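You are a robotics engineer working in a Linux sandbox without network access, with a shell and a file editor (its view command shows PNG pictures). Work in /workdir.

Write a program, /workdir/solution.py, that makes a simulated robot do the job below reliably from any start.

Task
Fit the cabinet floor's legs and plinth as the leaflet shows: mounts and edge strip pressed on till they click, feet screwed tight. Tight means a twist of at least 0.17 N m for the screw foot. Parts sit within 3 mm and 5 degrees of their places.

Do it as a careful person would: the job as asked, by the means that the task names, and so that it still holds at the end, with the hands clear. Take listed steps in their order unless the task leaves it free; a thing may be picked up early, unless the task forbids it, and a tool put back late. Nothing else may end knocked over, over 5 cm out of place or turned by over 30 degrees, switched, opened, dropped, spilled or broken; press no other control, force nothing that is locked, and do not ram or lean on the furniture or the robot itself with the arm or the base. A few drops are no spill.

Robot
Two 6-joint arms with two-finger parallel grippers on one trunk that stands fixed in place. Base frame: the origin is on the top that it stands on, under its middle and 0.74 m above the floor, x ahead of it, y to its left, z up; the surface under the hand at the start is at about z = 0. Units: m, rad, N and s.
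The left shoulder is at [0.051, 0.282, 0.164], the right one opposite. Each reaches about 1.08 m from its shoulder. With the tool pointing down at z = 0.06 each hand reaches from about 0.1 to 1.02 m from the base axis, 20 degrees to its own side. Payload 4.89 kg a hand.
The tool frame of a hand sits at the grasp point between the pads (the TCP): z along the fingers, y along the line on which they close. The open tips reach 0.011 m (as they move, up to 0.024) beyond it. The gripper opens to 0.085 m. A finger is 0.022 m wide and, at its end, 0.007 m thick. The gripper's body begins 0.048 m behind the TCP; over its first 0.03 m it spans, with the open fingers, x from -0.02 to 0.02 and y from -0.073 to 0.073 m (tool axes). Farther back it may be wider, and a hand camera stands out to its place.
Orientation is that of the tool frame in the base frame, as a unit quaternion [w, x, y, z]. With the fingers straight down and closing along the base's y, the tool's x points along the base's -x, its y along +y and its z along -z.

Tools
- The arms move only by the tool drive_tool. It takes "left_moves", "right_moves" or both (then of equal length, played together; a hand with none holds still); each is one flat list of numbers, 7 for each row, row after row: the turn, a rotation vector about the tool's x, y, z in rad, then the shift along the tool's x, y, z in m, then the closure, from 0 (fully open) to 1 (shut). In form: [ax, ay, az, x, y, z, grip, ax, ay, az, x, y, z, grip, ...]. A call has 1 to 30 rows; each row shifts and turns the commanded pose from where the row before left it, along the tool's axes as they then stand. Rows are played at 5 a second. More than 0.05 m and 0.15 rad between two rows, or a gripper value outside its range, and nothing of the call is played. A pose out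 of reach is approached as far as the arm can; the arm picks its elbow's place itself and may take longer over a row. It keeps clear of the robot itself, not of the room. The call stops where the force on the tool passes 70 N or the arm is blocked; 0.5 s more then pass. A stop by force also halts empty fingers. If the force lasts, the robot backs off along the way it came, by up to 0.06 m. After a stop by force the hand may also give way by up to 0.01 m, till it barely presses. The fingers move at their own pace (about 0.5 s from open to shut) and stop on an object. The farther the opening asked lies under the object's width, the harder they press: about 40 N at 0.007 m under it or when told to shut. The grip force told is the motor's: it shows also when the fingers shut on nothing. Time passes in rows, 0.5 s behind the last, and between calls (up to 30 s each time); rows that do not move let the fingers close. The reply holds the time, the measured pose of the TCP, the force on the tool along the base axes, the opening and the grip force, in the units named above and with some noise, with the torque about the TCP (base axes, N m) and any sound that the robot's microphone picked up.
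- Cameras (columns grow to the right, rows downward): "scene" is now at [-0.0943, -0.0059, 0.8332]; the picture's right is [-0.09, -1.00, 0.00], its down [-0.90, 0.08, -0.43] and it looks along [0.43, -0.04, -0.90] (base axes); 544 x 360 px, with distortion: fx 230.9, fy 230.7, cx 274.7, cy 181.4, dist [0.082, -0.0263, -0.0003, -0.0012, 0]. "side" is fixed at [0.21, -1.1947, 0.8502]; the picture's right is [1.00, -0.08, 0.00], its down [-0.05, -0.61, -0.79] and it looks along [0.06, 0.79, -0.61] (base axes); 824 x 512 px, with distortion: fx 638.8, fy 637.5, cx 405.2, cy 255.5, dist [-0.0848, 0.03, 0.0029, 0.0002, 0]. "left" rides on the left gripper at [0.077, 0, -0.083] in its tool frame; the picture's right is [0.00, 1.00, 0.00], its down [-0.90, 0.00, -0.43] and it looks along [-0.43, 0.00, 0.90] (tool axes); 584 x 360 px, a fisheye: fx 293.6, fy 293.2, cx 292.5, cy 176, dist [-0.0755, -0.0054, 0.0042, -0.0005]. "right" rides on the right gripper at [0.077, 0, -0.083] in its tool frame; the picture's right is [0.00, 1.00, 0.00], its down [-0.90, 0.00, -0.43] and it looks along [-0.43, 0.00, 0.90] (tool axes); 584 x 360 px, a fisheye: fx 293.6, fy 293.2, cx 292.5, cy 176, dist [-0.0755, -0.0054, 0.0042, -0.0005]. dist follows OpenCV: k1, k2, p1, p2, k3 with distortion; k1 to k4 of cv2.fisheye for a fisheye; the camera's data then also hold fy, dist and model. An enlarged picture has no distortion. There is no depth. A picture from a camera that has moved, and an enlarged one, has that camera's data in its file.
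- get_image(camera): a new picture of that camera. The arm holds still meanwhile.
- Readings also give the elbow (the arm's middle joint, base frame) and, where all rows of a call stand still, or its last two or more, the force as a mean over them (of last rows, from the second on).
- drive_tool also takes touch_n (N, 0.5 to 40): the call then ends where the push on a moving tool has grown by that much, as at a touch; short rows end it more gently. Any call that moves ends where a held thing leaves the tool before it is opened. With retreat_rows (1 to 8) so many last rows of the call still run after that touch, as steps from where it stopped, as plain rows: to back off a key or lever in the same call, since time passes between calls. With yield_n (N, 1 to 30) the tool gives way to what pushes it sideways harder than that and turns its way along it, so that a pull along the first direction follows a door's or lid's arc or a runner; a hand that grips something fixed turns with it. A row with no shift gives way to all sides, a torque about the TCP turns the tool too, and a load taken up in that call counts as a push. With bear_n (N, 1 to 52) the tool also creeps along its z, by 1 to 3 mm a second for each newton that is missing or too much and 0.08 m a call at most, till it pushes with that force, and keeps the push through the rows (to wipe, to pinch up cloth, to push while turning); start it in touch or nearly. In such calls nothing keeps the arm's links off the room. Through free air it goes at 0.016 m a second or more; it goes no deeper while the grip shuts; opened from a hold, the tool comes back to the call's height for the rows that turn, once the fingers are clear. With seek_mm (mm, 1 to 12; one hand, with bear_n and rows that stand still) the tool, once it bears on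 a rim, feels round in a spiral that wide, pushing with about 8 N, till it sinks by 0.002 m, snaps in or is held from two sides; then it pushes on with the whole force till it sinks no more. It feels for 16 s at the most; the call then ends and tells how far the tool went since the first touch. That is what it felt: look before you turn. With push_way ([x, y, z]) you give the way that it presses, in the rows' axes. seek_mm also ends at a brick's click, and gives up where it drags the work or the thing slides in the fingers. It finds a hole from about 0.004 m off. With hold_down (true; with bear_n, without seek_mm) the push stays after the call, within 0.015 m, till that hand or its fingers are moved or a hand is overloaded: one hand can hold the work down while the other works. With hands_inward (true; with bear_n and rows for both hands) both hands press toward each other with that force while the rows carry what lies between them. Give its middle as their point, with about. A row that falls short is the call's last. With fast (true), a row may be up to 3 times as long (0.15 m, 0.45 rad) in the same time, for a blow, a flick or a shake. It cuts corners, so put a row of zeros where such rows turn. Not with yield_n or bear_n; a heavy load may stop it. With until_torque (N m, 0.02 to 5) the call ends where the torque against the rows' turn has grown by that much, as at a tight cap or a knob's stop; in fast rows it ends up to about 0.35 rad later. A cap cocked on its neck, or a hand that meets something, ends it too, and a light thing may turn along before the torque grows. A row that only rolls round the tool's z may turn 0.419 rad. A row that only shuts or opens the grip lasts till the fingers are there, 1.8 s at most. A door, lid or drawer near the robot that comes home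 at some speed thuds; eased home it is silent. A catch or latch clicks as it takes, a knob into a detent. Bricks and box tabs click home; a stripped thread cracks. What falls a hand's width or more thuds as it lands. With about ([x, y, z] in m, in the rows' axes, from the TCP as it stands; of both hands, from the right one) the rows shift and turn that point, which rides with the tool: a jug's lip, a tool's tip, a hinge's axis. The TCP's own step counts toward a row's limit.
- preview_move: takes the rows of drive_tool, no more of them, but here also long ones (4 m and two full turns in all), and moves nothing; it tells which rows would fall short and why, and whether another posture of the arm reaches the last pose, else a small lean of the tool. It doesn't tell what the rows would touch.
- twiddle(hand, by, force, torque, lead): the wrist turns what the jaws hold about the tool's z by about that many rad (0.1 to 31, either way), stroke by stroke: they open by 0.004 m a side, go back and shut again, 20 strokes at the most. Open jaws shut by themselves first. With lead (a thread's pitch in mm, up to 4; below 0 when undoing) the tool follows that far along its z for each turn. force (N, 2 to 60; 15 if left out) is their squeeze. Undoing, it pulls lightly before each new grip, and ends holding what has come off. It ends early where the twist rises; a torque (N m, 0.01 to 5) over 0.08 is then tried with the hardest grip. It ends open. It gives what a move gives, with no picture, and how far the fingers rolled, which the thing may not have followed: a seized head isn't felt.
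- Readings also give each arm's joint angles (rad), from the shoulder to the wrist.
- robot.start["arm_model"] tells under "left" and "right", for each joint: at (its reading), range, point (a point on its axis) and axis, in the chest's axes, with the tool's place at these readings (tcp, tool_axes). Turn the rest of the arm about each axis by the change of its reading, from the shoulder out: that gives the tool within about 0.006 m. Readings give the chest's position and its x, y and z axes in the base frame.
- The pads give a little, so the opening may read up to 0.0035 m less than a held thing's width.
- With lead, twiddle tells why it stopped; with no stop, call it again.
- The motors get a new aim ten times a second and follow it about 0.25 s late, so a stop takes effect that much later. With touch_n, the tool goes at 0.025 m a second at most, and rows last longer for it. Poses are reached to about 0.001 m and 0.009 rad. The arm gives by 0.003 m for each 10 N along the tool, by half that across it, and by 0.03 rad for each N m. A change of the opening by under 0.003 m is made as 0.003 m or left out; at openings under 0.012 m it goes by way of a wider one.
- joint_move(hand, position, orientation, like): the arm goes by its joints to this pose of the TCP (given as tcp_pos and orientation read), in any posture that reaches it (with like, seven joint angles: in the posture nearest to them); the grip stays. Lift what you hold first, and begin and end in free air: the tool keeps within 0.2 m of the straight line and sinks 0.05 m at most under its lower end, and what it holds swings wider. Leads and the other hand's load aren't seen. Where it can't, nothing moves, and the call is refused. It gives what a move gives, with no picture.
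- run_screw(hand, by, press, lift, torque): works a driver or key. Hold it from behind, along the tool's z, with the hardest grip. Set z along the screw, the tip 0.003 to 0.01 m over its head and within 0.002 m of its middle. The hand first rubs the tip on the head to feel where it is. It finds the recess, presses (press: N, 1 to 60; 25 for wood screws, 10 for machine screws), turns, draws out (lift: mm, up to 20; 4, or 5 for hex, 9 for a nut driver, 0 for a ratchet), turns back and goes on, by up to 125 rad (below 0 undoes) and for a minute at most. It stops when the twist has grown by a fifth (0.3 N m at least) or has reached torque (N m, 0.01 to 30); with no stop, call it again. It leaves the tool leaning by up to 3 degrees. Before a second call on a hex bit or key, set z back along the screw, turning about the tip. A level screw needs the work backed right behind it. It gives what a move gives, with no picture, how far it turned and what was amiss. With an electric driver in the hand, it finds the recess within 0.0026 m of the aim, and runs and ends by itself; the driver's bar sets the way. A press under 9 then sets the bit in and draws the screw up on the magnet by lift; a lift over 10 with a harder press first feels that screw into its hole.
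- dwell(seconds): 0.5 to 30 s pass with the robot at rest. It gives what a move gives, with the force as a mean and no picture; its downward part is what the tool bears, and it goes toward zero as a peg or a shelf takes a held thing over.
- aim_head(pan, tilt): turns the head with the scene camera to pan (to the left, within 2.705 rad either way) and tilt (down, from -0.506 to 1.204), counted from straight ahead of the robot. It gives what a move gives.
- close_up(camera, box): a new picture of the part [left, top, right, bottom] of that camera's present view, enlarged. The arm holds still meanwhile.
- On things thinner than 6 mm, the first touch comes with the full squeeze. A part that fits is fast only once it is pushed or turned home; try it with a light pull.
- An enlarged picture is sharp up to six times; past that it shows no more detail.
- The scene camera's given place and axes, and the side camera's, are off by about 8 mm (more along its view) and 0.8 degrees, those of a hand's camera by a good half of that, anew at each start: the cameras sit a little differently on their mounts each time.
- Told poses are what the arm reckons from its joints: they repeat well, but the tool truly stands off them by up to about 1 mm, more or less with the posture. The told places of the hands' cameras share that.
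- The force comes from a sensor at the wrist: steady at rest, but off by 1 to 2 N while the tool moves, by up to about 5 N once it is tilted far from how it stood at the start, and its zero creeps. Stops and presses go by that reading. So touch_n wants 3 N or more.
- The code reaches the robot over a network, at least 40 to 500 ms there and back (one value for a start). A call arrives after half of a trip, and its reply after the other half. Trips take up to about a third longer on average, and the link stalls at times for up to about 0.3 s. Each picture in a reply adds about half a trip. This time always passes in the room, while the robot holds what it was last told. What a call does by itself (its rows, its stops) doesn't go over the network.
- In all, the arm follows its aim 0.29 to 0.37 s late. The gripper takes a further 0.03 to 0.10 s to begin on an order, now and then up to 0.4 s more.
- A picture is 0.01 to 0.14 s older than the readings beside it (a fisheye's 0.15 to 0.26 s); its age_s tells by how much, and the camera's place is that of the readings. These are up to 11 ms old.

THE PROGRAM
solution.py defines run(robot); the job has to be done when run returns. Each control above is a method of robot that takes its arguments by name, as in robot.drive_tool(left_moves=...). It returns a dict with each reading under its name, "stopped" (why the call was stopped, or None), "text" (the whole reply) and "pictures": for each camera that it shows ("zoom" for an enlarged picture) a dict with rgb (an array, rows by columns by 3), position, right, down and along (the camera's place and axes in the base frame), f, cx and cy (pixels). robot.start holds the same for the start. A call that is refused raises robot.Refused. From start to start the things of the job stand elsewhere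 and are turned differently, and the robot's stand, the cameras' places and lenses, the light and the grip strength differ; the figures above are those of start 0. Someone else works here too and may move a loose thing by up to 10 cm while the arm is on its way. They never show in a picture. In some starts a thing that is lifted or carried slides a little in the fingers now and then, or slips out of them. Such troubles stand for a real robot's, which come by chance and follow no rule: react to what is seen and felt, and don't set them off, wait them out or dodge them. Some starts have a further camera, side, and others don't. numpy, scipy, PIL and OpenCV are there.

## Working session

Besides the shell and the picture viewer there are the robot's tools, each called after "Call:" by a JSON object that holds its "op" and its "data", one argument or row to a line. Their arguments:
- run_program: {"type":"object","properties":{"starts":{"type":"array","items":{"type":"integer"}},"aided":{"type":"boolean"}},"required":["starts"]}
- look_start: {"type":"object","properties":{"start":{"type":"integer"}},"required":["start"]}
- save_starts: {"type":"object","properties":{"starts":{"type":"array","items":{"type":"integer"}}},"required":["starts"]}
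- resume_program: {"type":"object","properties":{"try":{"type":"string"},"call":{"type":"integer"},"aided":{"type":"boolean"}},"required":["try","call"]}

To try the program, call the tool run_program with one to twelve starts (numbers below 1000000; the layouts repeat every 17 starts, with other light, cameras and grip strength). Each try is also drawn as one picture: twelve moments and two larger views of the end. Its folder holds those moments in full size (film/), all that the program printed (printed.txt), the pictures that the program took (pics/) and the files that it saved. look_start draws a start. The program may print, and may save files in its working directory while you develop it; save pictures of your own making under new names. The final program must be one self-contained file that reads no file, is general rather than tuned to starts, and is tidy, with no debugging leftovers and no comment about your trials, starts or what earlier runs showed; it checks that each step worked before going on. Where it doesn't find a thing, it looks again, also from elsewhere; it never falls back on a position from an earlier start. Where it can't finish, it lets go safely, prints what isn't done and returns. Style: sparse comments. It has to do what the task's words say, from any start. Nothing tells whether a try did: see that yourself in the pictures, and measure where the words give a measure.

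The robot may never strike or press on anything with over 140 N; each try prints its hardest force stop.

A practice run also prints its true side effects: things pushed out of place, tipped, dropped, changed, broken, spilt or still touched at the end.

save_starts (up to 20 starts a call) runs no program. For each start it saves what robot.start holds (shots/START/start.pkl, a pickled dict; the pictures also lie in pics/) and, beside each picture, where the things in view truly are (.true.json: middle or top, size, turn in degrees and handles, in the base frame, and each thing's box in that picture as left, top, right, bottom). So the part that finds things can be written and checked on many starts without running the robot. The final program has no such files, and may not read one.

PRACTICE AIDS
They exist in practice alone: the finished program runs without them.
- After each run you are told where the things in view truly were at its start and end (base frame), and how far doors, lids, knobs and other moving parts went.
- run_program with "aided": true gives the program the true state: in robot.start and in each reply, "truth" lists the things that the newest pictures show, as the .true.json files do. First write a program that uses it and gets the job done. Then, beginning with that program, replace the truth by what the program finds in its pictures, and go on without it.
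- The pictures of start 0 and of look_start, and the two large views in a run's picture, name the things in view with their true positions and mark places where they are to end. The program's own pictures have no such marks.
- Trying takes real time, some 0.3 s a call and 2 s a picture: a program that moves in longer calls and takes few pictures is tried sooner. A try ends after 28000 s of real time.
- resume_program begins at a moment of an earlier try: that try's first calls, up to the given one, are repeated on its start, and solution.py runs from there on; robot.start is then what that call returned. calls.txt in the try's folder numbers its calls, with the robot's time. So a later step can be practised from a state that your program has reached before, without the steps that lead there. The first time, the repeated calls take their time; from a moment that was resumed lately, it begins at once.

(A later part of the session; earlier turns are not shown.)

```bash
cd /workdir && cat src/j_plan.py src/i_survey.py
```

```text
# ---------------------------------------------------------------- choosing grasps

class Grasps:
    """Tool poses in a thing's frame, all of one width, that keep the hand off the rest of the thing."""

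    def __init__(self, kind, width, specs, axes=np.eye(3), seats=True):
        poses, costs = [], []
        for point, across, lean, depth, cost in specs:
            closing = heading(math.radians(across))
            closing, approach = axes @ closing, axes @ rot(closing * math.radians(lean)) @ -Z
            for flip in 1, -1:
                poses.append(pose(frame(approach, flip * closing), point - approach * (tip_reach(width) - depth)))
                costs.append(cost)
        T, keep = np.array(poses), True
        for back, spare in (0, 0.003), (0.012, 0.006), (0.024, 0.006), (0.04, 0.006):
            balls = hand_balls(width + spare)
            pts = (balls[:, :3] - back * Z) @ T[:, :3, :3].transpose(0, 2, 1) + T[:, None, :3, 3]
            keep &= gaps(kind.solids, pts, balls[:, 3], 0.002).min(1) > 0
        self.width, self.T, self.cost, self.seats = width, T[keep], np.array(costs)[keep], seats


def corner_drop(lean, depth=0.009):
    """How far a leaning fingertip's corner lies beyond the point that is gripped."""
    return depth * abs(math.cos(math.radians(lean))) + 0.011 * abs(math.sin(math.radians(lean)))


def grasp_table():
    """Grasps by kind; those that cannot seat a part only serve to get it out of a tight place."""
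    around, skew = range(0, 360, 10), lambda a: abs(math.sin(math.radians(a)))
    along = [(x, lean) for x in np.arange(-0.12, 0.13, 0.03) for lean in (0, 20, -20, 35, -35, 50, -50)]
    aside = [(x, 12 * abs(x)) for x in (-0.12, -0.09, -0.062, 0.062, 0.09, 0.12)]
    on_tube = (0.022, 0.009, 0), (0.034, 0.009, 0.1), (0.043, 0.009, 0.3), (0.02, 0.005, 0.4), (0.034, 0.005, 0.5)
    return {
        MOUNT: [Grasps(MOUNT, 0.034, [((0, 0, 0.0055 + corner_drop(lean)), a, lean, 0.009, 0.3 * skew(a))
                                      for a in around for lean in (0, 15, 28, 38, 46, 54, 62)]),
                Grasps(MOUNT, 0.034, [((0, 0, z), a, lean, depth, cost + 0.5 * skew(a)) for a in around
                                      for lean in range(65, 150, 10) for z, depth, cost in on_tube], seats=False),
                Grasps(MOUNT, 0.058, [((0, y, z), a, lean, 0.005, 1) for a in (0, 180) for lean in range(35, 160, 10)
                                      for y in (-0.008, 0, 0.008) for z in (-0.002, 0.006)], seats=False),
                Grasps(MOUNT, 0.061, [((x, 0, 0.0195), 90, lean, 0.007, 1.5) for x in (-0.0145, 0.0145)
                                      for lean in range(0, 360, 10)], tipped(90), False),
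                Grasps(MOUNT, 0.01, [((x, 0, -0.0065), a, lean, depth, 2 - 100 * depth) for x in (-0.016, 0.016)
                                     for a in around for lean in (150, 160, 170, 180) for depth in (0.0015, 0.003)],
                       seats=False)],
        CLIP: [Grasps(CLIP, 0.044, [((0, 0, min(0.004 + corner_drop(lean), 0.016)), a, lean, 0.009, 0.2 * skew(a))
                                    for a in around for lean in (0, 15, 30, 40, 50)]),
               Grasps(CLIP, 0.044, [((0, 0, 0.011), a, lean, 0.005, 0.5 + skew(a)) for a in around
                                    for lean in range(60, 181, 10)], seats=False),
               Grasps(CLIP, 0.022, [((0, 0, 0.011), 90, lean, -0.008, 0.6) for lean in range(60, 301, 10)],
                      tipped(90), False),
               Grasps(CLIP, 0.0715, [((0, -0.0138, 0.016), a, lean, 0.007, 0.8) for a in (90, 270)
                                     for lean in range(0, 181, 15)], seats=False),
               Grasps(CLIP, 0.024, [((0, y, 0.018), a, lean, 0.007, 1) for a in (0, 180) for y in (-0.038, -0.052)
                                    for lean in range(0, 181, 15)], seats=False)],
        FOOT: [Grasps(FOOT, 0.0516, [((0, 0, 0.05), a, lean, 0.013, 0.6 * (lean > 0)) for a in around
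                                     for lean in (0, 15, 28, 36, 43, 50, 57, 64)]),
               Grasps(FOOT, 0.034, [((0, 0, 0.039 - corner_drop(lean)), a, lean, 0.009, 0.5) for a in around
                                    for lean in (*range(60, 130, 9), 131, 134, 137, 160, 180)], seats=False),
               Grasps(FOOT, 0.012, [(0.022 * heading(math.radians(a - 90)) + 0.05 * Z, 90, a, 0.003, 2)
                                    for a in around], tipped(90), False)],
        BOARD: [Grasps(BOARD, 0.012, [((x, 0, 0.064), 90, lean, 0.012, 12 * abs(x)) for x, lean in along]),
                Grasps(BOARD, 0.078, [((x, 0, 0.039), 90, lean, 0.003, cost) for x, cost in aside
                                      for lean in (0, 180)], tipped(90), False)],
        STRIP: [Grasps(STRIP, 0.0188, [((x, 0, 0.0035 + corner_drop(lean, 0.006)), 90, lean, 0.006, 12 * abs(x))
                                      for x, lean in along]),
                Grasps(STRIP, 0.0188, [((x, 0, 0.0075), 90, 180, 0.004, cost) for x, cost in aside], seats=False),
                Grasps(STRIP, 0.015, [((x, 0, 0.0075), 90, lean, 0.0055, cost) for x, cost in aside
                                      for lean in (0, 180)], tipped(90), False)],
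    }


class Move:
    """One carry: a hand takes a thing in a grasp and brings it to a target pose, where a sequel may take over."""

    def __init__(self, cost, hand, thing, grasp, width, opening, target):
        self.cost, self.hand, self.thing, self.grasp = cost, hand, thing, grasp
        self.width, self.opening, self.target = width, min(opening, FULL_GAP), target
        self.final, self.sequel = True, None


def awkwardness(T):
    """Grows as the tool leans and as its camera sinks to the bench."""
    lean = np.arccos(np.clip(-T[..., 2, 2], -1, 1))
    barred = np.where(lean > np.where(T[..., 2, 3] > 0.19, 1.65, 1.15), np.inf, 0)
    return lean ** 2 + 1.2 * np.maximum(0.45 - T[..., 2, :3] @ unit(CAMERA[:3, 3]), 0) + barred


STAND_OFF, LIFT = 0.07, 0.08


class Planner(Bench):
    def __init__(self, robot):
        super().__init__(robot)
        self.grasps, self.dice = grasp_table(), np.random.default_rng(0)

    def tightness(self, hand, T, rise, solids, opening):
        """A cost for each tool pose, from the room along the ways in and up; infinite where there is none."""
        balls, first = hand_balls(opening), hand.solve(T)
        least = np.where(np.isnan(first[:, 0]), -1, 0.012)
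        for back, up in (0, 0), (0.02, 0), (0, 0.025), (0.045, 0), (0, rise / 2), (STAND_OFF, 0), (0, rise):
            live = np.flatnonzero(least > 0.0015)
            P = T[live].copy()
            P[:, :3, 3] += up * Z - back * P[:, :3, 2]
            q = hand.solve(P)
            free = hand.clearance(q, solids, balls, 0.012)
            least[live] = np.minimum(least[live], np.where(np.abs(q - first[live]).max(1) < 1, free, -1))
        return np.where(least > 0.0015, 0.003 / np.maximum(least, 0.0015), np.inf)

    def holds(self, hand, thing, family, poses, costs, rise, spare=0.008):
        """Adds to each grasp's cost that of holding the thing so at each pose; only the cheapest are checked."""
        T = np.array(poses)[:, None] @ family.T
        cost = costs + awkwardness(T)
        for failure in hand.failures:
            alike = (T[..., :3, :3] * failure[:3, :3]).sum((-1, -2)) > 2.8
            cost += 1.5 * (alike & (np.linalg.norm(T[..., :3, 3] - failure[:3, 3], axis=-1) < 0.02))
        live = np.isfinite(cost)
        q, solids = hand.solve(T[live]), self.solids(hand, [thing])
        q[~hand.can_swing(q, solids)] = np.nan
        unwinding = (3 - hand.sign * q[:, 5]) * (thing.kind is FOOT and rise > LIFT)
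        effort = 0.03 * np.abs(q - hand.q).sum(1) + 0.1 * unwinding
        cost[live] += np.nan_to_num(effort, nan=np.inf)
        cost[cost.argsort(1).argsort(1) >= max(900 // len(T), 5)] = np.inf
        live = np.isfinite(cost)
        cost[live] += self.tightness(hand, T[live], rise, solids, family.width + spare)
        return cost

    def families(self, thing, seating):
        families = [family for family in self.grasps[thing.kind] if family.seats or not seating]
        return [(hand, family) for hand in self.hands for family in families]

    def moves(self, thing, targets, rise, seating):
        """For each target pose, the best way to carry the thing there in one grasp, or None."""
        best, spares = [None] * len(targets), (0.014, 0.007)
        for hand, family in self.families(thing, seating):
            picks = np.vstack([self.holds(hand, thing, family, [thing.T], family.cost + 0.006 / spare, LIFT, spare)
                               for spare in spares])
            costs = self.holds(hand, thing, family, targets, picks.min(0), rise)
            for n, (k, cost) in enumerate(zip(costs.argmin(1), costs.min(1))):
                if cost < (best[n].cost if best[n] else np.inf):
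                    opening = family.width + spares[picks[:, k].argmin()]
                    best[n] = Move(cost, hand, thing, family.T[k], family.width, opening, targets[n])
        return best

    def free_poses(self, thing, rests):
        """Poses in which a thing would lie clear of all else on the bench, at the roomiest places."""
        grid, size = level_grid((0.42, 0, 0.012), 0.02, (12, 34)).reshape(-1, 3), thing.kind.radius
        bases = [s.at(np.eye(4), 0.09 * (thing.kind is BOARD)) for hand in self.hands for s in hand.base()]
        solids = self.blockers([thing]) + self.fixtures + bases
        room = np.minimum(gaps(solids, grid, most=0.12), -self.top.distance(grid) - 0.03)
        worth, poses = np.where(room > min(size, 0.05) + 0.015, room + 0.1 - 0.05 * np.abs(grid[:, 1]), -1), []
        while len(poses) < 72 * len(rests) and worth.max() > 0:
            spot = grid[worth.argmax()]
            worth[np.linalg.norm(grid - spot, axis=1) < 0.14] = -1
            for T in (moved(spin(k * math.pi / 6) @ rest, spot * (1, 1, 0)) for rest in rests for k in range(12)):
                pts = thing.kind.balls(T)[:, :3]
                if size < 0.05 or min(gaps(solids, pts).min(), -self.top.distance(pts).max() - 0.01) > 0.02:
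                    poses.append(T)
        return poses

    def onward(self, thing, poses, targets, rise):
        """The cost of carrying a thing on to a target from each of some poses that differ in place and heading."""
        best = np.full(len(poses), np.inf)
        for hand, family in self.families(thing, True):
            leaning = np.minimum(awkwardness(poses[0] @ family.T), 99)
            costs = self.holds(hand, thing, family, targets, family.cost + 0.4 + leaning, rise).min(0) - leaning
            best = np.minimum(best, self.holds(hand, thing, family, poses, costs, LIFT, 0.014).min(1))
        return best

    def detour(self, thing, targets, rise, coming=()):
        """A move that sets the thing down where it is easier to carry to a target, past things still to come.
        Among places with no way onward chance has a say, so that the same one is not tried again and again."""
        for rests in thing.kind.stable, [thing.kind.resting(thing.T[:3, :3])]:
            poses = self.free_poses(thing, rests)
            moves = [m for m in self.moves(thing, poses, LIFT, False) if m] if poses else []
            if moves:
                break
        else:
            return None
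        poses, present = np.array([m.target for m in moves]), self.things
        onward = 20 - 5 * poses[:, 2, 2] + self.dice.random(len(poses)) * bool(targets)
        self.things = [*present, *coming]
        for rest in rests if targets else []:
            alike = np.abs(poses[:, 2, :3] - rest[2, :3]).max(1) < 0.001
            if alike.any():
                onward[alike] = np.minimum(onward[alike], self.onward(thing, poses[alike], targets, rise))
        self.things = present
        for move, cost in zip(moves, onward):
            move.cost, move.final = move.cost + cost, False
        return min(moves, key=lambda m: m.cost)

    def relay(self, thing, targets, rise):
        """A move that lifts a long thing which has fallen over, for the other hand to take it by its top."""
        kind, seating, options = thing.kind, self.grasps[thing.kind][0], []
        places = [(x, y, z) for x in (0.3, 0.42) for y in (-0.25, 0, 0.25) for z in (0.22, 0.32)]
        poses = [moved(spin(k * math.pi / 2) @ kind.resting(tipped(roll)), place)
                 for place in places for k in range(4) for roll in (-90, -45, 45, 90)]
        exposure = np.array([2 * T[2, 3] - np.linalg.norm((T - self.panel.T)[:2, 3]) for T in poses])
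        for hand, family in self.families(thing, False):
            picks = self.holds(hand, thing, family, [thing.T], family.cost, LIFT, 0.012)[0]
            if not family.seats and np.isfinite(picks).any():
                ends = self.holds(hand.other, thing, seating, targets, seating.cost, rise)
                gives = self.holds(hand, thing, family, poses, picks, 0) + exposure[:, None]
                costs = gives[:, :, None] + self.holds(hand.other, thing, seating, poses, ends.min(0), 0)[:, None]
                costs[:, np.abs(family.T[:, None, 0, 3] - seating.T[:, 0, 3]) < 0.055] = np.inf
                options += [(costs[n, g, k], hand, family, poses[n], family.T[g], seating.T[k], ends[:, k].argmin())
                            for n, g, k in np.argwhere(np.isfinite(costs))]
        for cost, hand, family, T, give, take, end in sorted(options, key=lambda o: o[0])[:300]:
            own, other = (h.solve([T @ grasp @ shift(z=-back) for back in (0, STAND_OFF / 2, STAND_OFF)])
                          for h, grasp in ((hand, give), (hand.other, take)))
            room = hand.other.clearance(other, hand.body(own[0]) + hand.body(own[2]), hand_balls(0.04))
            if room.min() > 0.005 and room[2] > 0.025:
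                move = Move(cost, hand, thing, give, family.width, family.width + 0.012, T)
                move.sequel = Move(0, hand.other, thing, take, seating.width, seating.width + 0.02, targets[end])
                return move
        return None

    def plan(self, things, targets, rise):
        """The next move toward bringing one of the things to one of the targets."""
        if things[0].kind in LONG and things[0].T[2, 2] < 0.7:
            return self.relay(things[0], targets, rise)
        moves = [m for thing in things for m in self.moves(thing, targets, rise, True) if m]
        for thing in things:
            if min([m.cost for m in moves if m.final] + [m.cost - 3 for m in moves if not m.final], default=9) > 3.5:
                moves += filter(None, [self.detour(thing, targets, rise)])
        return min(moves, key=lambda m: m.cost, default=None)


# ---------------------------------------------------------------- getting to know the bench

LOOSE = np.array([0.02, 0.02, 0.06, 0.006, 0.006, 0.0015])
SURE = 0.72


class Bench(Rig):
    def of(self, kind):
        return [t for t in self.things if t.kind is kind]

    def overview(self, hand, x, y, height=0.48):
        along = unit(-Z + 0.8 * (0.38 - x) * X * (x < 0.38))
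        q = hand.solve(pose(frame(along, np.cross(along, -Y)), (x, hand.sign * y, height)) @ inv(CAMERA))[0]
        if hand.clearance(q, self.solids(hand), hand.balls())[0] > 0.02:
            try:
                self.travel(hand, q)
                self.note(hand.picture())
            except NoWay:
                pass

    def missing(self, kind):
        return kind.count - len(self.of(kind))

    def gather(self, kind, least=SURE, fallen=False):
        """Adds the things of a kind that the recent views show; returns the doubtful ones."""
        count = self.missing(kind)
        found = find(kind, self.views, self.top, self.things, count, fallen) if count else []
        for thing in found:
            thing.doubted = fallen and kind in LONG
        self.things += [t for t in found[:count] if t.score > least]
        return [t for t in found if t.score <= least]

    def blind_spot(self, near, tried):
        """The place on the bench that the recent views show worst, by preference near a given one."""
        grid = level_grid((0.36, 0, 0.02), 0.04, (10, 20)).reshape(-1, 3)
        solids = self.blockers() + self.fixtures + POST + [s for hand in self.hands for s in hand.base()]
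        grid = grid[(self.top.distance(grid) < -0.02) & (gaps(solids, grid) > -0.003)]
        seen = np.zeros(len(grid))
        for view in self.views:
            far = np.linalg.norm(grid - view.T[:3, 3], axis=1)
            clear = view.shows("open", view.project(grid)) * ~hidden(grid + 0.01 * Z, view.T[:3, 3], solids)
            seen += clear * above((view.T[2, 3] - 0.02) / far, 0.6, 0.1) * np.minimum(0.4 / far, 1) ** 2
        want = np.maximum(1.2 - seen, 0.02) * np.exp(-np.linalg.norm(grid - near, axis=1) / 0.25)
        close = np.exp(-np.linalg.norm(grid[:, None] - np.vstack([grid, *tried]), axis=2) ** 2 / 0.08 ** 2)
        return grid[(close[:, :len(grid)] @ want / (1 + 5 * close[:, len(grid):].sum(1))).argmax()]

    def search(self, kind, near=(0.3, 0, 0), looks=12):
        """Looks about until all things of a kind are known."""
        tried = []
        for _ in range(looks):
            doubtful = self.gather(kind, SURE, True)
            if not self.missing(kind):
                return True
            places = [t.centre() for t in doubtful if t.score > 0.45
                      and sum(np.linalg.norm(t.centre() - p) < 0.04 for p in tried) < 2]
            tried.append(places[0] if places else self.blind_spot(near, tried))
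            close = [v for v in self.views if np.linalg.norm(v.T[:3, 3] - tried[-1]) < 0.35]
            self.look(tried[-1], (0.2 if places else 0.3) + kind.radius, unlike=close)
        self.gather(kind, SURE - 0.1, True)
        return not self.missing(kind)

    def stake_out(self, low_things_known):
        """Keeps the arms off the stands and off whatever is not known yet; a shoulder that swings outward could
        meet the standing board."""
        self.fixtures = [s.at(t.T) for kind, solids in ((BOARD, STAND), (LEAFLET, PROP))
                         for t in self.of(kind) for s in solids]
        if not low_things_known:
            self.fixtures += [box(2, 2, (0, 0.07))] + [box((0.42, 1), 0.6, (0, 0.28))] * self.missing(LEAFLET)
        for hand in self.hands:
            hand.low[0] = hand.widest if self.of(BOARD) else min(hand.q[0] - 0.05, -0.3)

    def find_big_things(self):
        for least, *places in ((0.8, (0.43, 0.33), (0.25, 0.1)), (0.8, (0.55, 0.12), (0.36, 0.22, 0.6)),
                               (0.62, (0.3, -0.05), (0.55, 0.4))):
            for hand in sorted(self.hands, key=lambda h: -h.sign * h.T[1, 3]):
                for place in places:
                    self.overview(hand, *place)
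            self.top = find_bench(self.views)
            for kind, score in (PANEL, 0.62), (BOARD, min(0.62, least - 0.07)), (LEAFLET, least):
                self.gather(kind, score)
            if len(self.things) == 3:
                break
        if not self.of(PANEL):
            raise Setback("the panel was not found")
        self.panel = self.of(PANEL)[0]
        self.face_front()

    def survey(self):
        self.things, self.views = [], []
        self.stake_out(False)
        for hand in self.hands:
            hand.move(moved(hand.T, Z * max(0.38 - hand.T[2, 3], 0.02)), 0.045, 0)
        self.find_big_things()
        self.stake_out(False)
        for hand in sorted(self.hands, key=lambda h: h.sign * h.T[1, 3]):
            self.circle_panel(hand)
            self.overview(hand, 0.6, 0.45, 0.45)
            self.overview(hand, 0.28, 0.64, 0.45)
        self.calibrate()
        for kind in BOARD, LEAFLET:
            self.gather(kind, 0.55)
        self.things += find_blocks(self.views, self.top, self.things)
        for kind, least in (MOUNT, SURE), (STRIP, SURE), (CLIP, SURE), (FOOT, SURE), (CARTON, 0.5):
            self.gather(kind, least)
        for kind in BOARD, STRIP, MOUNT, CLIP, FOOT:
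            self.stake_out(True)
            self.search(kind, looks=4)
        self.homes = {t.kind: t.T for t in self.things}

    def face_front(self):
        """Turns the panel's frame so that the printed arrow points along its -y."""
        arrow = level_grid((0, -0.032, 0), 0.004, (3, 4)).reshape(-1, 3)
        blue = [sum((v.shows("blue", uv) * v.shows("open", uv)).sum()
                    for v in self.views for uv in [v.project(apply(self.panel.T, arrow * side))]) for side in (1, -1)]
        if blue[1] > blue[0]:
            self.panel.T = self.panel.T @ spin(math.pi)

    def circle_panel(self, hand):
        """Pictures of the panel with the wrist rolled and leaning, which show how the camera sits."""
        centre = self.panel.T[:3, 3]
        places = [centre + (x, y * hand.sign, z) for z in (0.19, 0.24, 0.3)
                  for x, y in ((0, 0), (0.05, 0), (0.05, -0.06))]
        postures = np.repeat(hand.solve([pose(frame(-Z, Y), p) for p in places])[:, None], 15, 1)
        postures[..., 5] = np.linspace(-2.1, 2.1, 15)
        free = hand.clearance(postures.reshape(-1, 6), self.solids(hand), hand.balls()).reshape(-1, 15).min(1) > 0.015
        if free.any():
            postures = postures[free][0][::1 if hand.q[5] < 0 else -1]
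            self.travel(hand, postures[0], postures[3::3])
            self.note(hand.picture())
            for _ in range(2):
                hand.roll((postures[0] - postures[7])[5] * hand.sign, rest=2)
                self.note(hand.picture())
        leaning = LOOK_TURNS[LOOK_TURNS[:, 2, 2] > -0.8]
        for _ in range(1 if free.any() else 3):
            self.look(centre + 0.06 * Z, 0.22, [hand], self.views[-2:], turns=leaning)

    def calibrate(self):
        eyes = [hand.eye for hand in self.hands]
        for reach in 0.014, 0.004:
            fit([self.panel], self.views, self.blockers([self.panel]), LOOSE, reach, eyes=eyes)
            for view in self.views:
                view.mask()
        self.top = find_bench(self.views)
        for board in self.of(BOARD):
            fit([board], facing_views(board, self.views), self.blockers([board]), LOOSE)
```

```bash
cd /workdir && cat src/h_robot.py src/c_arm.py
```

```text
# ---------------------------------------------------------------- moving the hands

class Setback(Exception):
    """A step went wrong; the job can go on after a fresh look."""


class NoWay(Setback):
    pass


GIVE = np.array([0.00015, 0.00015, 0.0003])
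POST = [capsule((0, 0, 0), (-0.1, 0, 0.85), 0.048), capsule((0, 0, 0), (0, 0, 0.06), 0.058)]
ROOM = POST + [box(3, 3, (-1, 0)), box((-1, -0.38), 3, (0, 2))]


class Hand(Arm):
    def __init__(self, side, robot, state):
        super().__init__(side, state)
        self.side, self.robot, self.state = side, robot, state
        self.eye, self.opening = Eye(), FULL_GAP
        self.load = self.hold = self.origin = self.other = self.aim = self.exit = None
        self.tare, self.failures = np.zeros((2, 3)), []

    def reading(self, name):
        return np.array(self.state[f"{self.side}_{name}"], float)

    @property
    def T(self):
        return pose(Rotation.from_quat(np.roll(self.reading("orientation"), -1)).as_matrix(), self.reading("tcp_pos"))

    @property
    def q(self):
        return np.delete(self.reading("joint angles"), 2)

    @property
    def gap(self):
        return float(self.reading("finger_gap"))

    def balls(self):
        if self.load:
            return np.vstack([hand_balls(self.gap), self.load.kind.balls(self.hold)])
        return hand_balls(self.opening)

    def effort(self, q):
        return np.abs((q - self.q) * (1, 1, 0.8, 0.6, 0.6, 0.5)).sum(-1)

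    def occupied(self, q):
        """The solids of the arm and of what it holds."""
        return self.body(q) + ([s.at(self.tool(q) @ self.hold) for s in self.load.kind.solids] if self.load else [])

    def base(self):
        return [capsule(self.shoulder * (1, 1, 0.1), self.shoulder + 0.012 * Z, 0.076)]

    def can_swing(self, q, solids):
        """Whether the shoulder can turn to each posture without its low housing meeting something on the way."""
        turns = np.arange(self.low[0], self.high[0], 0.02)
        centres, _, radius = self.links(np.outer(turns, np.eye(6)[0]))[1][0]
        barred = turns[(gaps(solids, centres, radius, 0.01) < 0.003) & (np.abs(turns - self.q[0]) > 0.1)]
        return ~((barred - self.q[0]) * (barred - q[:, :1]) < 0).any(1)

    def listen(self, reply):
        """Counts the sounds of push fits: a part snaps or clicks as it takes and pops as it comes loose."""
        words = re.findall(r"[a-z]+", str(reply.get("heard") or ""))
        self.state["snaps"] += words.count("snap") + words.count("click")
        self.state["pops"] += words.count("pop")
        return reply

    def rows(self, steps, **options):
        """Plays turns and shifts in the tool's axes; returns why they were cut short, if they were."""
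        grip = float(np.clip(1 - self.opening / FULL_GAP, 0, 1))
        for first in range(0, len(steps), 30):
            moves = [float(v) for step in steps[first:first + 30] for v in (*step, grip)]
            reply = self.listen(self.robot.drive_tool(**{self.side + "_moves": moves}, **options))
            self.state.update(reply)
            if self.load:
                self.load.T = self.T @ self.hold
            if reply["stopped"]:
                return reply["stopped"]
        return None

    def play(self, poses, rest=0, **options):
        steps = [inv(a) @ b for a, b in zip([self.T] + poses, poses)]
        return self.rows([(*rotvec(s[:3, :3]), *s[:3, 3]) for s in steps] + [np.zeros(6)] * rest, **options)

    def follow(self, poses, rest=2):
        stopped = self.play(poses, rest)
        if stopped:
            raise Setback(f"the {self.side} arm was held up ({stopped})")

    def sweep(self, poses):
        """Follows a way through free air, and goes back a little if the arm runs into something after all."""
        way = [self.T] + poses
        try:
            self.follow(poses)
        except Setback:
            if not (self.load and self.dropped()):
                reached = np.argmin([sum(apart(self.T, T)) for T in way])
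                self.play(line(self.T, way[max(reached - 2, 0)]))
            raise

    def move(self, T, step=0.03, rest=2):
        self.follow(line(self.T, T, step, 0.12), rest)

    def feel(self, T, force=5, step=0.004):
        """Goes straight toward a pose and tells whether something was touched on the way."""
        return bool(self.play(line(self.T, T, step, 0.05), touch_n=force))

    def roll(self, angle, step=0.41, rest=0, **options):
        n = math.ceil(abs(angle) / step)
        return self.rows([(0, 0, angle / max(n, 1), 0, 0, 0)] * n + [np.zeros(6)] * rest, **options)

    def grip(self, opening, rows=1):
        self.opening = min(opening, FULL_GAP)
        self.rows([np.zeros(6)] * rows)

    def leave(self):
        """Backs out of a tight place."""
        way_out, self.exit = self.exit, None
        self.follow(line(self.T, way_out, 0.02, 0.12))

    def dropped(self):
        return self.gap < self.opening + 0.002

    def push(self):
        """The force on the tool, in its own axes."""
        return self.T[:3, :3].T @ (self.reading("force") - self.tare[0])

    def press(self, force, way, rows=5, **options):
        return self.rows([np.zeros(6)] * rows, bear_n=force, push_way=(self.T[:3, :3].T @ way).tolist(), **options)

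    def zero(self):
        self.tare = np.array([self.reading("force"), self.reading("torque")])

    def twist(self):
        """The torque against a roll of the tool."""
        return (self.tare[1] - self.reading("torque")) @ self.T[:3, 2]

    def relax(self):
        """Takes back the arm's spring, so that the hand stays where it is but no longer pushes."""
        for _ in range(3):
            if np.linalg.norm(self.push()) < 3:
                break
            self.rows([(0, 0, 0, *self.push() * GIVE / 2)] * 2 + [np.zeros(6)] * 2)

    def shape(self, own):
        """Capsules that cover the arm in a picture, its own camera's or the other's."""
        T, links = self.links(self.q)
        balls = [b for b in hand_balls(self.gap) if b[0] < 0.04 or not own] if own or self.load else ROUGH_HAND
        return ([capsule(a[0], b[0], 0.85 * r) for a, b, r in links[:6 if own else None]]
                + [capsule(self.shoulder * (1, 1, 0.05), self.shoulder, 0.07)]
                + [Solid(self.T @ shift(*b[:3]), (0, 0, 0), grow=b[3]) for b in balls])

    def picture(self):
        picture = self.listen(self.robot.get_image(camera=self.side))["pictures"][self.side]
        return View(picture, self.T @ CAMERA, self.eye, POST + self.shape(True) + self.other.shape(False))


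def look_turns():
    around = np.arange(8) * math.pi / 4
    ways = [-Z] + [math.sin(lean) * heading(a) - math.cos(lean) * Z for lean in (0.42, 0.8) for a in around]
    return np.array([frame(way, np.cross(way, X + 0.1 * Y)) @ rot(Z * a) for way in ways for a in around])


LOOK_TURNS = look_turns()


class Rig:
    """Both arms among the things on the bench."""

    def __init__(self, robot):
        self.state = dict(robot.start, snaps=0, pops=0)
        self.hands = [Hand(side, robot, self.state) for side in ("left", "right")]
        self.hands[0].other, self.hands[1].other = self.hands[::-1]
        self.things, self.fixtures, self.views, self.homes = [], [], [], {}

    def solids(self, hand, but=()):
        things = [t for t in self.things if t not in but and t is not hand.load]
        return ROOM + self.fixtures + hand.other.base() + [s for t in things for s in t.solids()]

    def blockers(self, but=()):
        return [s for t in self.things if t not in but for s in t.solids()]

    def drive(self, hand, q):
        if np.abs(q - hand.q).max() < 0.01:
            return True
        path = hand.route(hand.q, q, self.solids(hand) + hand.other.occupied(hand.other.q), hand.balls())
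        if path:
            hand.sweep(hand.trace(path))
        return bool(path)

    def park(self, hand, taken=()):
        """Folds an arm up, clear of the solids that are given."""
        parks = np.array([(turn, lift, bend, lift + bend, math.pi / 2, np.clip(hand.q[5], -1.6, 1.6))
                          for lift, bend in ((-0.7, 1.75), (-0.3, 1.5)) for turn in np.arange(-1.8, 1.7, 0.3)])
        solids = self.solids(hand)
        room = hand.clearance(parks, solids + list(taken) + hand.other.occupied(hand.other.q), hand.balls())
        parks = parks[(room > 0.025) & (parks[:, 0] >= hand.low[0])]
        effort = np.abs(parks[:, 0] - hand.q[0]) + 0.7 * np.abs(parks[:, 0] + 0.5) + parks[:, 1]
        sweeps = hand.q + (parks[:, None] - hand.q) * np.linspace(0.2, 1, 9)[:, None]
        sweeps[..., 1:] = parks[:, None, 1:]
        blocked = hand.clearance(sweeps.reshape(-1, 6), solids, hand.balls()).reshape(-1, 9).min(1) < 0
        return any(self.drive(hand, parks[k]) for k in np.argsort(effort + 10 * blocked)[:4])

    def make_room(self, hand, postures, may_stay=True):
        """Gets the other arm clear of these postures."""
        other, taken = hand.other, [s for q in postures for s in hand.occupied(q)]
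        if other.load:
            return hand.clearance(postures, other.occupied(other.q), hand.balls()).min() > 0.02
        return may_stay and other.clearance(other.q, taken, other.balls())[0] > 0.025 or self.park(other, taken)

    def travel(self, hand, q, later=()):
        needed = [q, *later]
        for second_try in False, True:
            if second_try and not self.park(hand):
                break
            between = [hand.q + (q - hand.q) * t for t in (0.3, 0.5, 0.7)]
            if self.make_room(hand, needed + between) or self.make_room(hand, needed):
                if self.drive(hand, q) or self.make_room(hand, needed, False) and self.drive(hand, q):
                    return
        raise NoWay(f"the {hand.side} arm found no free way")

    def vantages(self, hand, point, distance, solids, turns=LOOK_TURNS, lowest=0.55):
        """Free postures whose camera faces a point, with the camera's direction from the point."""
        T = np.tile(np.eye(4), (len(turns), 1, 1))
        back = -turns @ CAMERA[:3, 2]
        T[:, :3, :3], T[:, :3, 3] = turns, point + distance * back - turns @ CAMERA[:3, 3]
        q = hand.solve(T)
        free = (hand.clearance(q, solids, hand.balls()) > 0.018) & (back[:, 2] > lowest) & hand.can_swing(q, solids)
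        return q[free], back[free]

    def look(self, point, distance, hands=None, unlike=(), but=(), turns=LOOK_TURNS):
        """A picture of a point from the handiest free place, if possible not from where other views were taken."""
        options = []
        for hand in hands or self.hands:
            solids = self.solids(hand) + (hand.other.occupied(hand.other.q) if hand.other.load else [])
            for far in distance, distance + 0.08:
                for q, back in zip(*self.vantages(hand, point, far, solids, turns)):
                    near = min([angle_between(back, v.T[:3, 3] - point) for v in unlike], default=1)
                    cost = hand.effort(q) + 8 * (far - distance) + 8 * max(0.6 - near, 0) + 3 * (1 - back[2])
                    options.append((cost, hand, q))
        tries = 0
        for _, hand, q in sorted(options, key=lambda o: o[0]):
            around = point + ring(0.02, 0.015, 4)
            camera = (hand.tool(q) @ CAMERA)[:3, 3]
            screens = self.solids(hand, but) + hand.body(q, False)[:6]
            screens += hand.other.body(hand.other.q) if hand.other.load else []
            if hidden(around, camera, screens).sum() > 1:
                continue
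            try:
                self.travel(hand, q)
                return self.note(hand.picture())
            except NoWay:
                tries += 1
                if tries > 2:
                    break
        return None

    def go(self, hand, T, later=()):
        postures = hand.solve([T, *later])
        if np.isnan(postures).any():
            raise NoWay(f"a pose is out of the {hand.side} arm's reach")
        self.travel(hand, postures[0], postures[1:])

    def note(self, view):
        self.views.append(view)
        return view


# ---------------------------------------------------------------- the arms

UPPER_ARM, FOREARM, SIDE_STEP, WRIST_LINK, TOOL_LENGTH = 0.425, 0.392, 0.134, 0.1, 0.242
FULL_GAP = 0.0852
CAMERA = pose(frame([-0.4297, 0, 0.903], np.array([-0.903, 0, -0.4297])), (0.077, 0, -0.083))


def tip_reach(gap):
    return 0.011 + math.sqrt(0.0575 ** 2 - (gap / 2 - 0.0057) ** 2) - 0.044


def hand_balls(gap):
    """Rows of x, y, z, radius and spare margin in the tool frame."""
    h, tip, swing = gap / 2, tip_reach(gap), 0.8 * (1 - gap / FULL_GAP)
    knuckle, heel = np.array([h + 0.0075, tip - 0.0445]), np.array([h + 0.0255, tip - 0.051])
    crank = np.array([0.0306, -0.0835]) + 0.0321 * heading(swing - 0.19)[:2]
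    finger = [(x, h + 0.004, tip - z, 0.004, 0) for x in (-0.007, 0, 0.007) for z in np.arange(0.004, 0.036, 0.0075)]
    finger += [(x, h + y, tip - 0.001, 0.001, 0) for x in (-0.01, 0.01) for y in (0.001, 0.006)]
    finger += [(x, h + 0.008, tip - z, 0.005, 0) for x in (-0.004, 0.004) for z in (0.014, 0.024, 0.033)]
    finger += [(x, *knuckle, 0.008, 0.001) for x in (-0.0115, 0, 0.0115)]
    finger += [(x, *(knuckle + heel) / 2, 0.007, 0.001) for x in (-0.007, 0.007)]
    finger += [(x, *heel + t * (crank - heel), 0.008, 0.002) for x in (-0.007, 0.007) for t in (0, 0.33, 0.67, 1)]
    finger += [(x, *knuckle + t * ((0.0132, -0.0775) - knuckle), 0.007, 0.001) for x in (-0.0125, 0.0125)
               for t in (0.25, 0.5)]
    finger += [(0, 0.022, -0.073, 0.022, 0.002), (-0.038, 0.01, -0.087, 0.018, 0.005),
               (-0.038, 0.01, -0.103, 0.018, 0.005)]
    body = [(0, 0, -0.07, 0.022, 0.002), (0, 0, -0.105, 0.04, 0.005), (0, 0, -0.14, 0.043, 0.005),
            (0.083, 0, -0.095, 0.022, 0.005), (0.052, 0, -0.108, 0.012, 0.005)]
    return np.vstack([finger, np.multiply(finger, (1, -1, 1, 1, 1)), body])


ROUGH_HAND = np.array([(0, 0, -0.14, 0.043), (0, 0, -0.1, 0.045), (0.083, 0, -0.095, 0.024), (-0.038, 0, -0.095, 0.026)]
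                      + [(0, s * y, z, r) for s in (-1, 1)
                         for y, z, r in ((0.05, -0.08, 0.025), (0.045, -0.045, 0.03), (0.028, 0.0, 0.03))])


class Arm:
    """Kinematics in the elbow-up, wrist-out posture; q holds the six moving joints."""

    def __init__(self, side, start):
        model = start["arm_model"][side]
        self.sign = 1 if side == "left" else -1
        self.shoulder = np.add(start["chest position"], model["point"][0])
        self.low, self.high = np.delete(np.array(model["range"]), 2, 0).T + [[0.09], [-0.09]]
        self.low[2], self.low[4], self.high[4] = 0.3, 0.35, math.pi - 0.35
        self.widest = self.low[0]

    def links(self, q):
        """The tool poses and, from the base outward, the links as (one end, other end, radius)."""
        q = np.atleast_2d(q)
        out = np.column_stack([np.cos(q[:, 0]), -self.sign * np.sin(q[:, 0]), np.zeros(len(q))])
        inner = -self.sign * np.cross(Z, out)
        tipped = lambda a: np.sin(a)[:, None] * out + np.cos(a)[:, None] * Z
        pitch = q[:, 1] + q[:, 2] - q[:, 3]
        shoulder = self.shoulder + 0 * out
        elbow = shoulder + UPPER_ARM * tipped(q[:, 1])
        wrist = elbow + FOREARM * tipped(q[:, 1] + q[:, 2])
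        link = tipped(pitch + math.pi / 2)
        hub = wrist + SIDE_STEP * inner + WRIST_LINK * link
        z = np.cos(q[:, 4:5]) * inner - np.sin(q[:, 4:5]) * tipped(pitch)
        x = self.sign * np.sin(q[:, 5:6]) * np.cross(z, link) - np.cos(q[:, 5:6]) * link
        T = np.tile(np.eye(4), (len(q), 1, 1))
        T[:, :3] = np.stack([x, np.cross(z, x), z, hub + TOOL_LENGTH * z], -1)
        upper, fore = 0.138 * inner, 0.007 * inner
        return T, [(shoulder + upper, shoulder + upper + 0.14 * (elbow - shoulder), 0.087),
                   (shoulder - 0.13 * Z, shoulder + 0.012 * Z, 0.072),
                   (shoulder + upper, elbow + upper, 0.052),
                   (elbow + fore, elbow + upper, 0.085),
                   (elbow + fore, wrist + fore, 0.045),
                   (wrist + fore, wrist + fore + 0.1 * (elbow - wrist), 0.068),
                   (wrist + 0.05 * inner, wrist + SIDE_STEP * inner, 0.045),
                   (hub - 0.11 * link, hub + 0.005 * link, 0.043),
                   (hub - 0.026 * z, hub + 0.08 * z, 0.043)]

    def tool(self, q):
        return self.links(q)[0][0]

    def solve(self, T):
        """Joint angles for tool poses; NaN where they are out of reach."""
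        T = np.reshape(T, (-1, 4, 4))
        x, z = T[:, :3, 0], T[:, :3, 2]
        hub = T[:, :3, 3] - TOOL_LENGTH * z - self.shoulder
        dot = lambda a, b: (a * b).sum(1)
        with np.errstate(invalid="ignore"):
            away = np.hypot(hub[:, 0], hub[:, 1])
            turn = wrap(np.arctan2(hub[:, 1], hub[:, 0]) + self.sign * np.arcsin(SIDE_STEP / away))
            out = np.column_stack([np.cos(turn), np.sin(turn), np.zeros(len(T))])
            swing = np.arccos(np.clip(dot(z, -self.sign * np.cross(Z, out)), -1, 1))
            pitch = np.arctan2(-dot(z, out), -z[:, 2])
            r, h = dot(hub, out) - WRIST_LINK * np.cos(pitch), hub[:, 2] + WRIST_LINK * np.sin(pitch)
            bend = np.arccos((r * r + h * h - UPPER_ARM ** 2 - FOREARM ** 2) / (2 * UPPER_ARM * FOREARM))
            lift = np.arctan2(r, h) - np.arctan2(FOREARM * np.sin(bend), UPPER_ARM + FOREARM * np.cos(bend))
            link = np.cos(pitch)[:, None] * out - np.sin(pitch)[:, None] * Z
            roll = np.arctan2(self.sign * dot(x, np.cross(z, link)), -dot(x, link))
            q = np.column_stack([-self.sign * turn, lift, bend, lift + bend - pitch, swing, roll])
            q[~((q >= self.low) & (q <= self.high)).all(1) | (away < 0.16)] = np.nan
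        return q

    def body(self, q, hand=True):
        T, links = self.links(q)
        solids = [capsule(a[0], b[0], r) for a, b, r in links]
        solids.append(cylinder(0.077, (0, 0.1), *self.shoulder[:2]))
        if hand:
            solids += [Solid(T[0] @ shift(*b[:3]), (0, 0, 0), grow=b[3]) for b in ROUGH_HAND]
        return solids

    def clearance(self, q, solids, balls, most=0.03):
        """Least free distance of arm and hand from the solids and from the arm itself, per posture."""
        q = np.reshape(q, (-1, 6))
        out = np.full(len(q), -1.0)
        ok = np.flatnonzero(~np.isnan(q).any(1))
        if not len(ok):
            return out
        T, links = self.links(q[ok])
        place = lambda b: b[:, :3] @ T[:, :3, :3].transpose(0, 2, 1) + T[:, None, :3, 3]
        beads = [a[:, None] + (b - a)[:, None] * np.linspace(first, 1, n)[:, None]
                 for (a, b, _), first, n in zip(links, (0, 0, 0.3, 0, 0, 0, 0, 0, 0), (3, 0, 6, 3, 9, 2, 3, 4, 4))]
        sizes = [np.full(b.shape[1], link[2]) for b, link in zip(beads, links)]
        free = np.minimum(gaps(solids, place(balls), balls[:, 3] + balls[:, 4], most).min(1),
                          gaps(solids, np.hstack(beads[1:]), np.hstack(sizes[1:]) + 0.008, most).min(1))
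        hub = T[:, :2, 3] - TOOL_LENGTH * T[:, :2, 2] - self.shoulder[:2]
        musts = [gaps(solids, beads[0], sizes[0], 0.01).min(1) - 0.003,
                 hub[:, 0] * np.cos(q[ok, 0]) - self.sign * hub[:, 1] * np.sin(q[ok, 0]) - 0.07]
        rough = balls[(balls[:, 3] > 0.0075) | (balls[:, 3] < 0.002)]
        pts, radii = np.hstack([place(rough)] + beads[5:]), np.hstack([rough[:, 3]] + sizes[5:])
        for k, (a, b, r) in enumerate(links[:6]):
            n = len(radii) if k < 3 else len(rough)
            rel, along = pts[:, :n] - a[:, None], (b - a)[:, None]
            rel -= np.clip(rel @ along.transpose(0, 2, 1) / (along * along).sum(-1, keepdims=True), 0, 1) * along
            musts.append((np.sqrt(np.einsum("ijk,ijk->ij", rel, rel)) - radii[:n]).min(1) - r - 0.006)
        out[ok] = np.minimum(free, np.where(np.min(musts, 0) > 0, most, np.min(musts, 0)))
        return out

    def route(self, a, b, solids, balls, margin=0.02):
        """A list of postures from a to b whose straight joins are free, or None."""
        weight = np.array([1, 1, 0.8, 0.4, 0.4, 0.2])
        length = lambda p, q: np.linalg.norm((q - p) * weight, axis=-1)
        ends = np.minimum(self.clearance([a, b], solids, balls) - 0.003, margin)

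        def free_part(p, q):
            way = p + (q - p) * np.linspace(0, 1, 2 + int(length(p, q) / 0.025))[1:, None]
            need = np.minimum(margin, np.minimum(ends[0] + 0.04 * length(a, way), ends[1] + 0.04 * length(b, way)))
            hit = np.flatnonzero(self.clearance(way, solids, balls) < need)
            return way[:hit[0] if len(hit) else None], not len(hit)

        if free_part(a, b)[1]:
            return [a, b]
        rng = np.random.default_rng(0)
        trees = [[(a, None)], [(b, None)]]

        def grow(tree, aim):
            node = min(tree, key=lambda n: length(n[0], aim))
            way, whole = free_part(node[0], aim)
            if whole or len(way) > 3:
                tree.append((way[-1 if whole else -2], node))
            return whole

        def branch(node):
            return [node[0]] + branch(node[1]) if node else []

        for n in range(240):
            near = (a, b)[n % 2] + (b - a) * (0.5 - n % 2) * rng.uniform(0, 2) * (n > 5)
            aim = self.solve(moved(self.tool(near), Z * rng.uniform(0.05, 0.3)))[0]
            if n > 20 or np.isnan(aim[0]):
                aim = np.where(np.isnan(aim), near, aim) + rng.normal(size=6) * min(0.6, n / 100) / np.sqrt(weight)
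            grow(trees[n % 2], np.clip(aim, self.low, self.high))
            if grow(trees[1 - n % 2], trees[n % 2][-1][0]):
                break
        else:
            return None
        path = branch(trees[0][-1])[::-1] + branch(trees[1][-1])[1:]
        for _ in range(25):
            i, j = sorted(rng.integers(0, len(path) - 1, 2))
            p, q = (path[k] + (path[k + 1] - path[k]) * rng.random() ** power for k, power in ((i, 2), (j, 0.5)))
            if i < j and free_part(p, q)[1]:
                path = path[:i + 1] + [p, q] + path[j + 1:]
        return path

    def trace(self, path, step=0.047, turn=0.14):
        """Tool poses, one a row, along a list of postures."""
        fine = np.vstack([p + (q - p) * np.linspace(0, 1, 2 + int(np.abs(q - p).max() / 0.01))[1:, None]
                          for p, q in zip([path[0]] + path, path)])
        T = self.links(fine)[0]
        moves = np.linalg.norm(np.diff(T[:, :3, 3], axis=0), axis=1) / step
        turns = np.arccos(np.clip(((T[1:, :3, :3] * T[:-1, :3, :3]).sum((1, 2)) - 1) / 2, -1, 1)) / turn
        used = np.r_[0, np.cumsum(np.max([moves, turns, np.abs(np.diff(fine, axis=0)).max(1) / 0.22], 0) + 1e-9)]
        marks = np.linspace(0, used[-1], 2 + int(used[-1]))[1:]
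        return list(self.links(np.column_stack([np.interp(marks, used, c) for c in fine.T]))[0])
```

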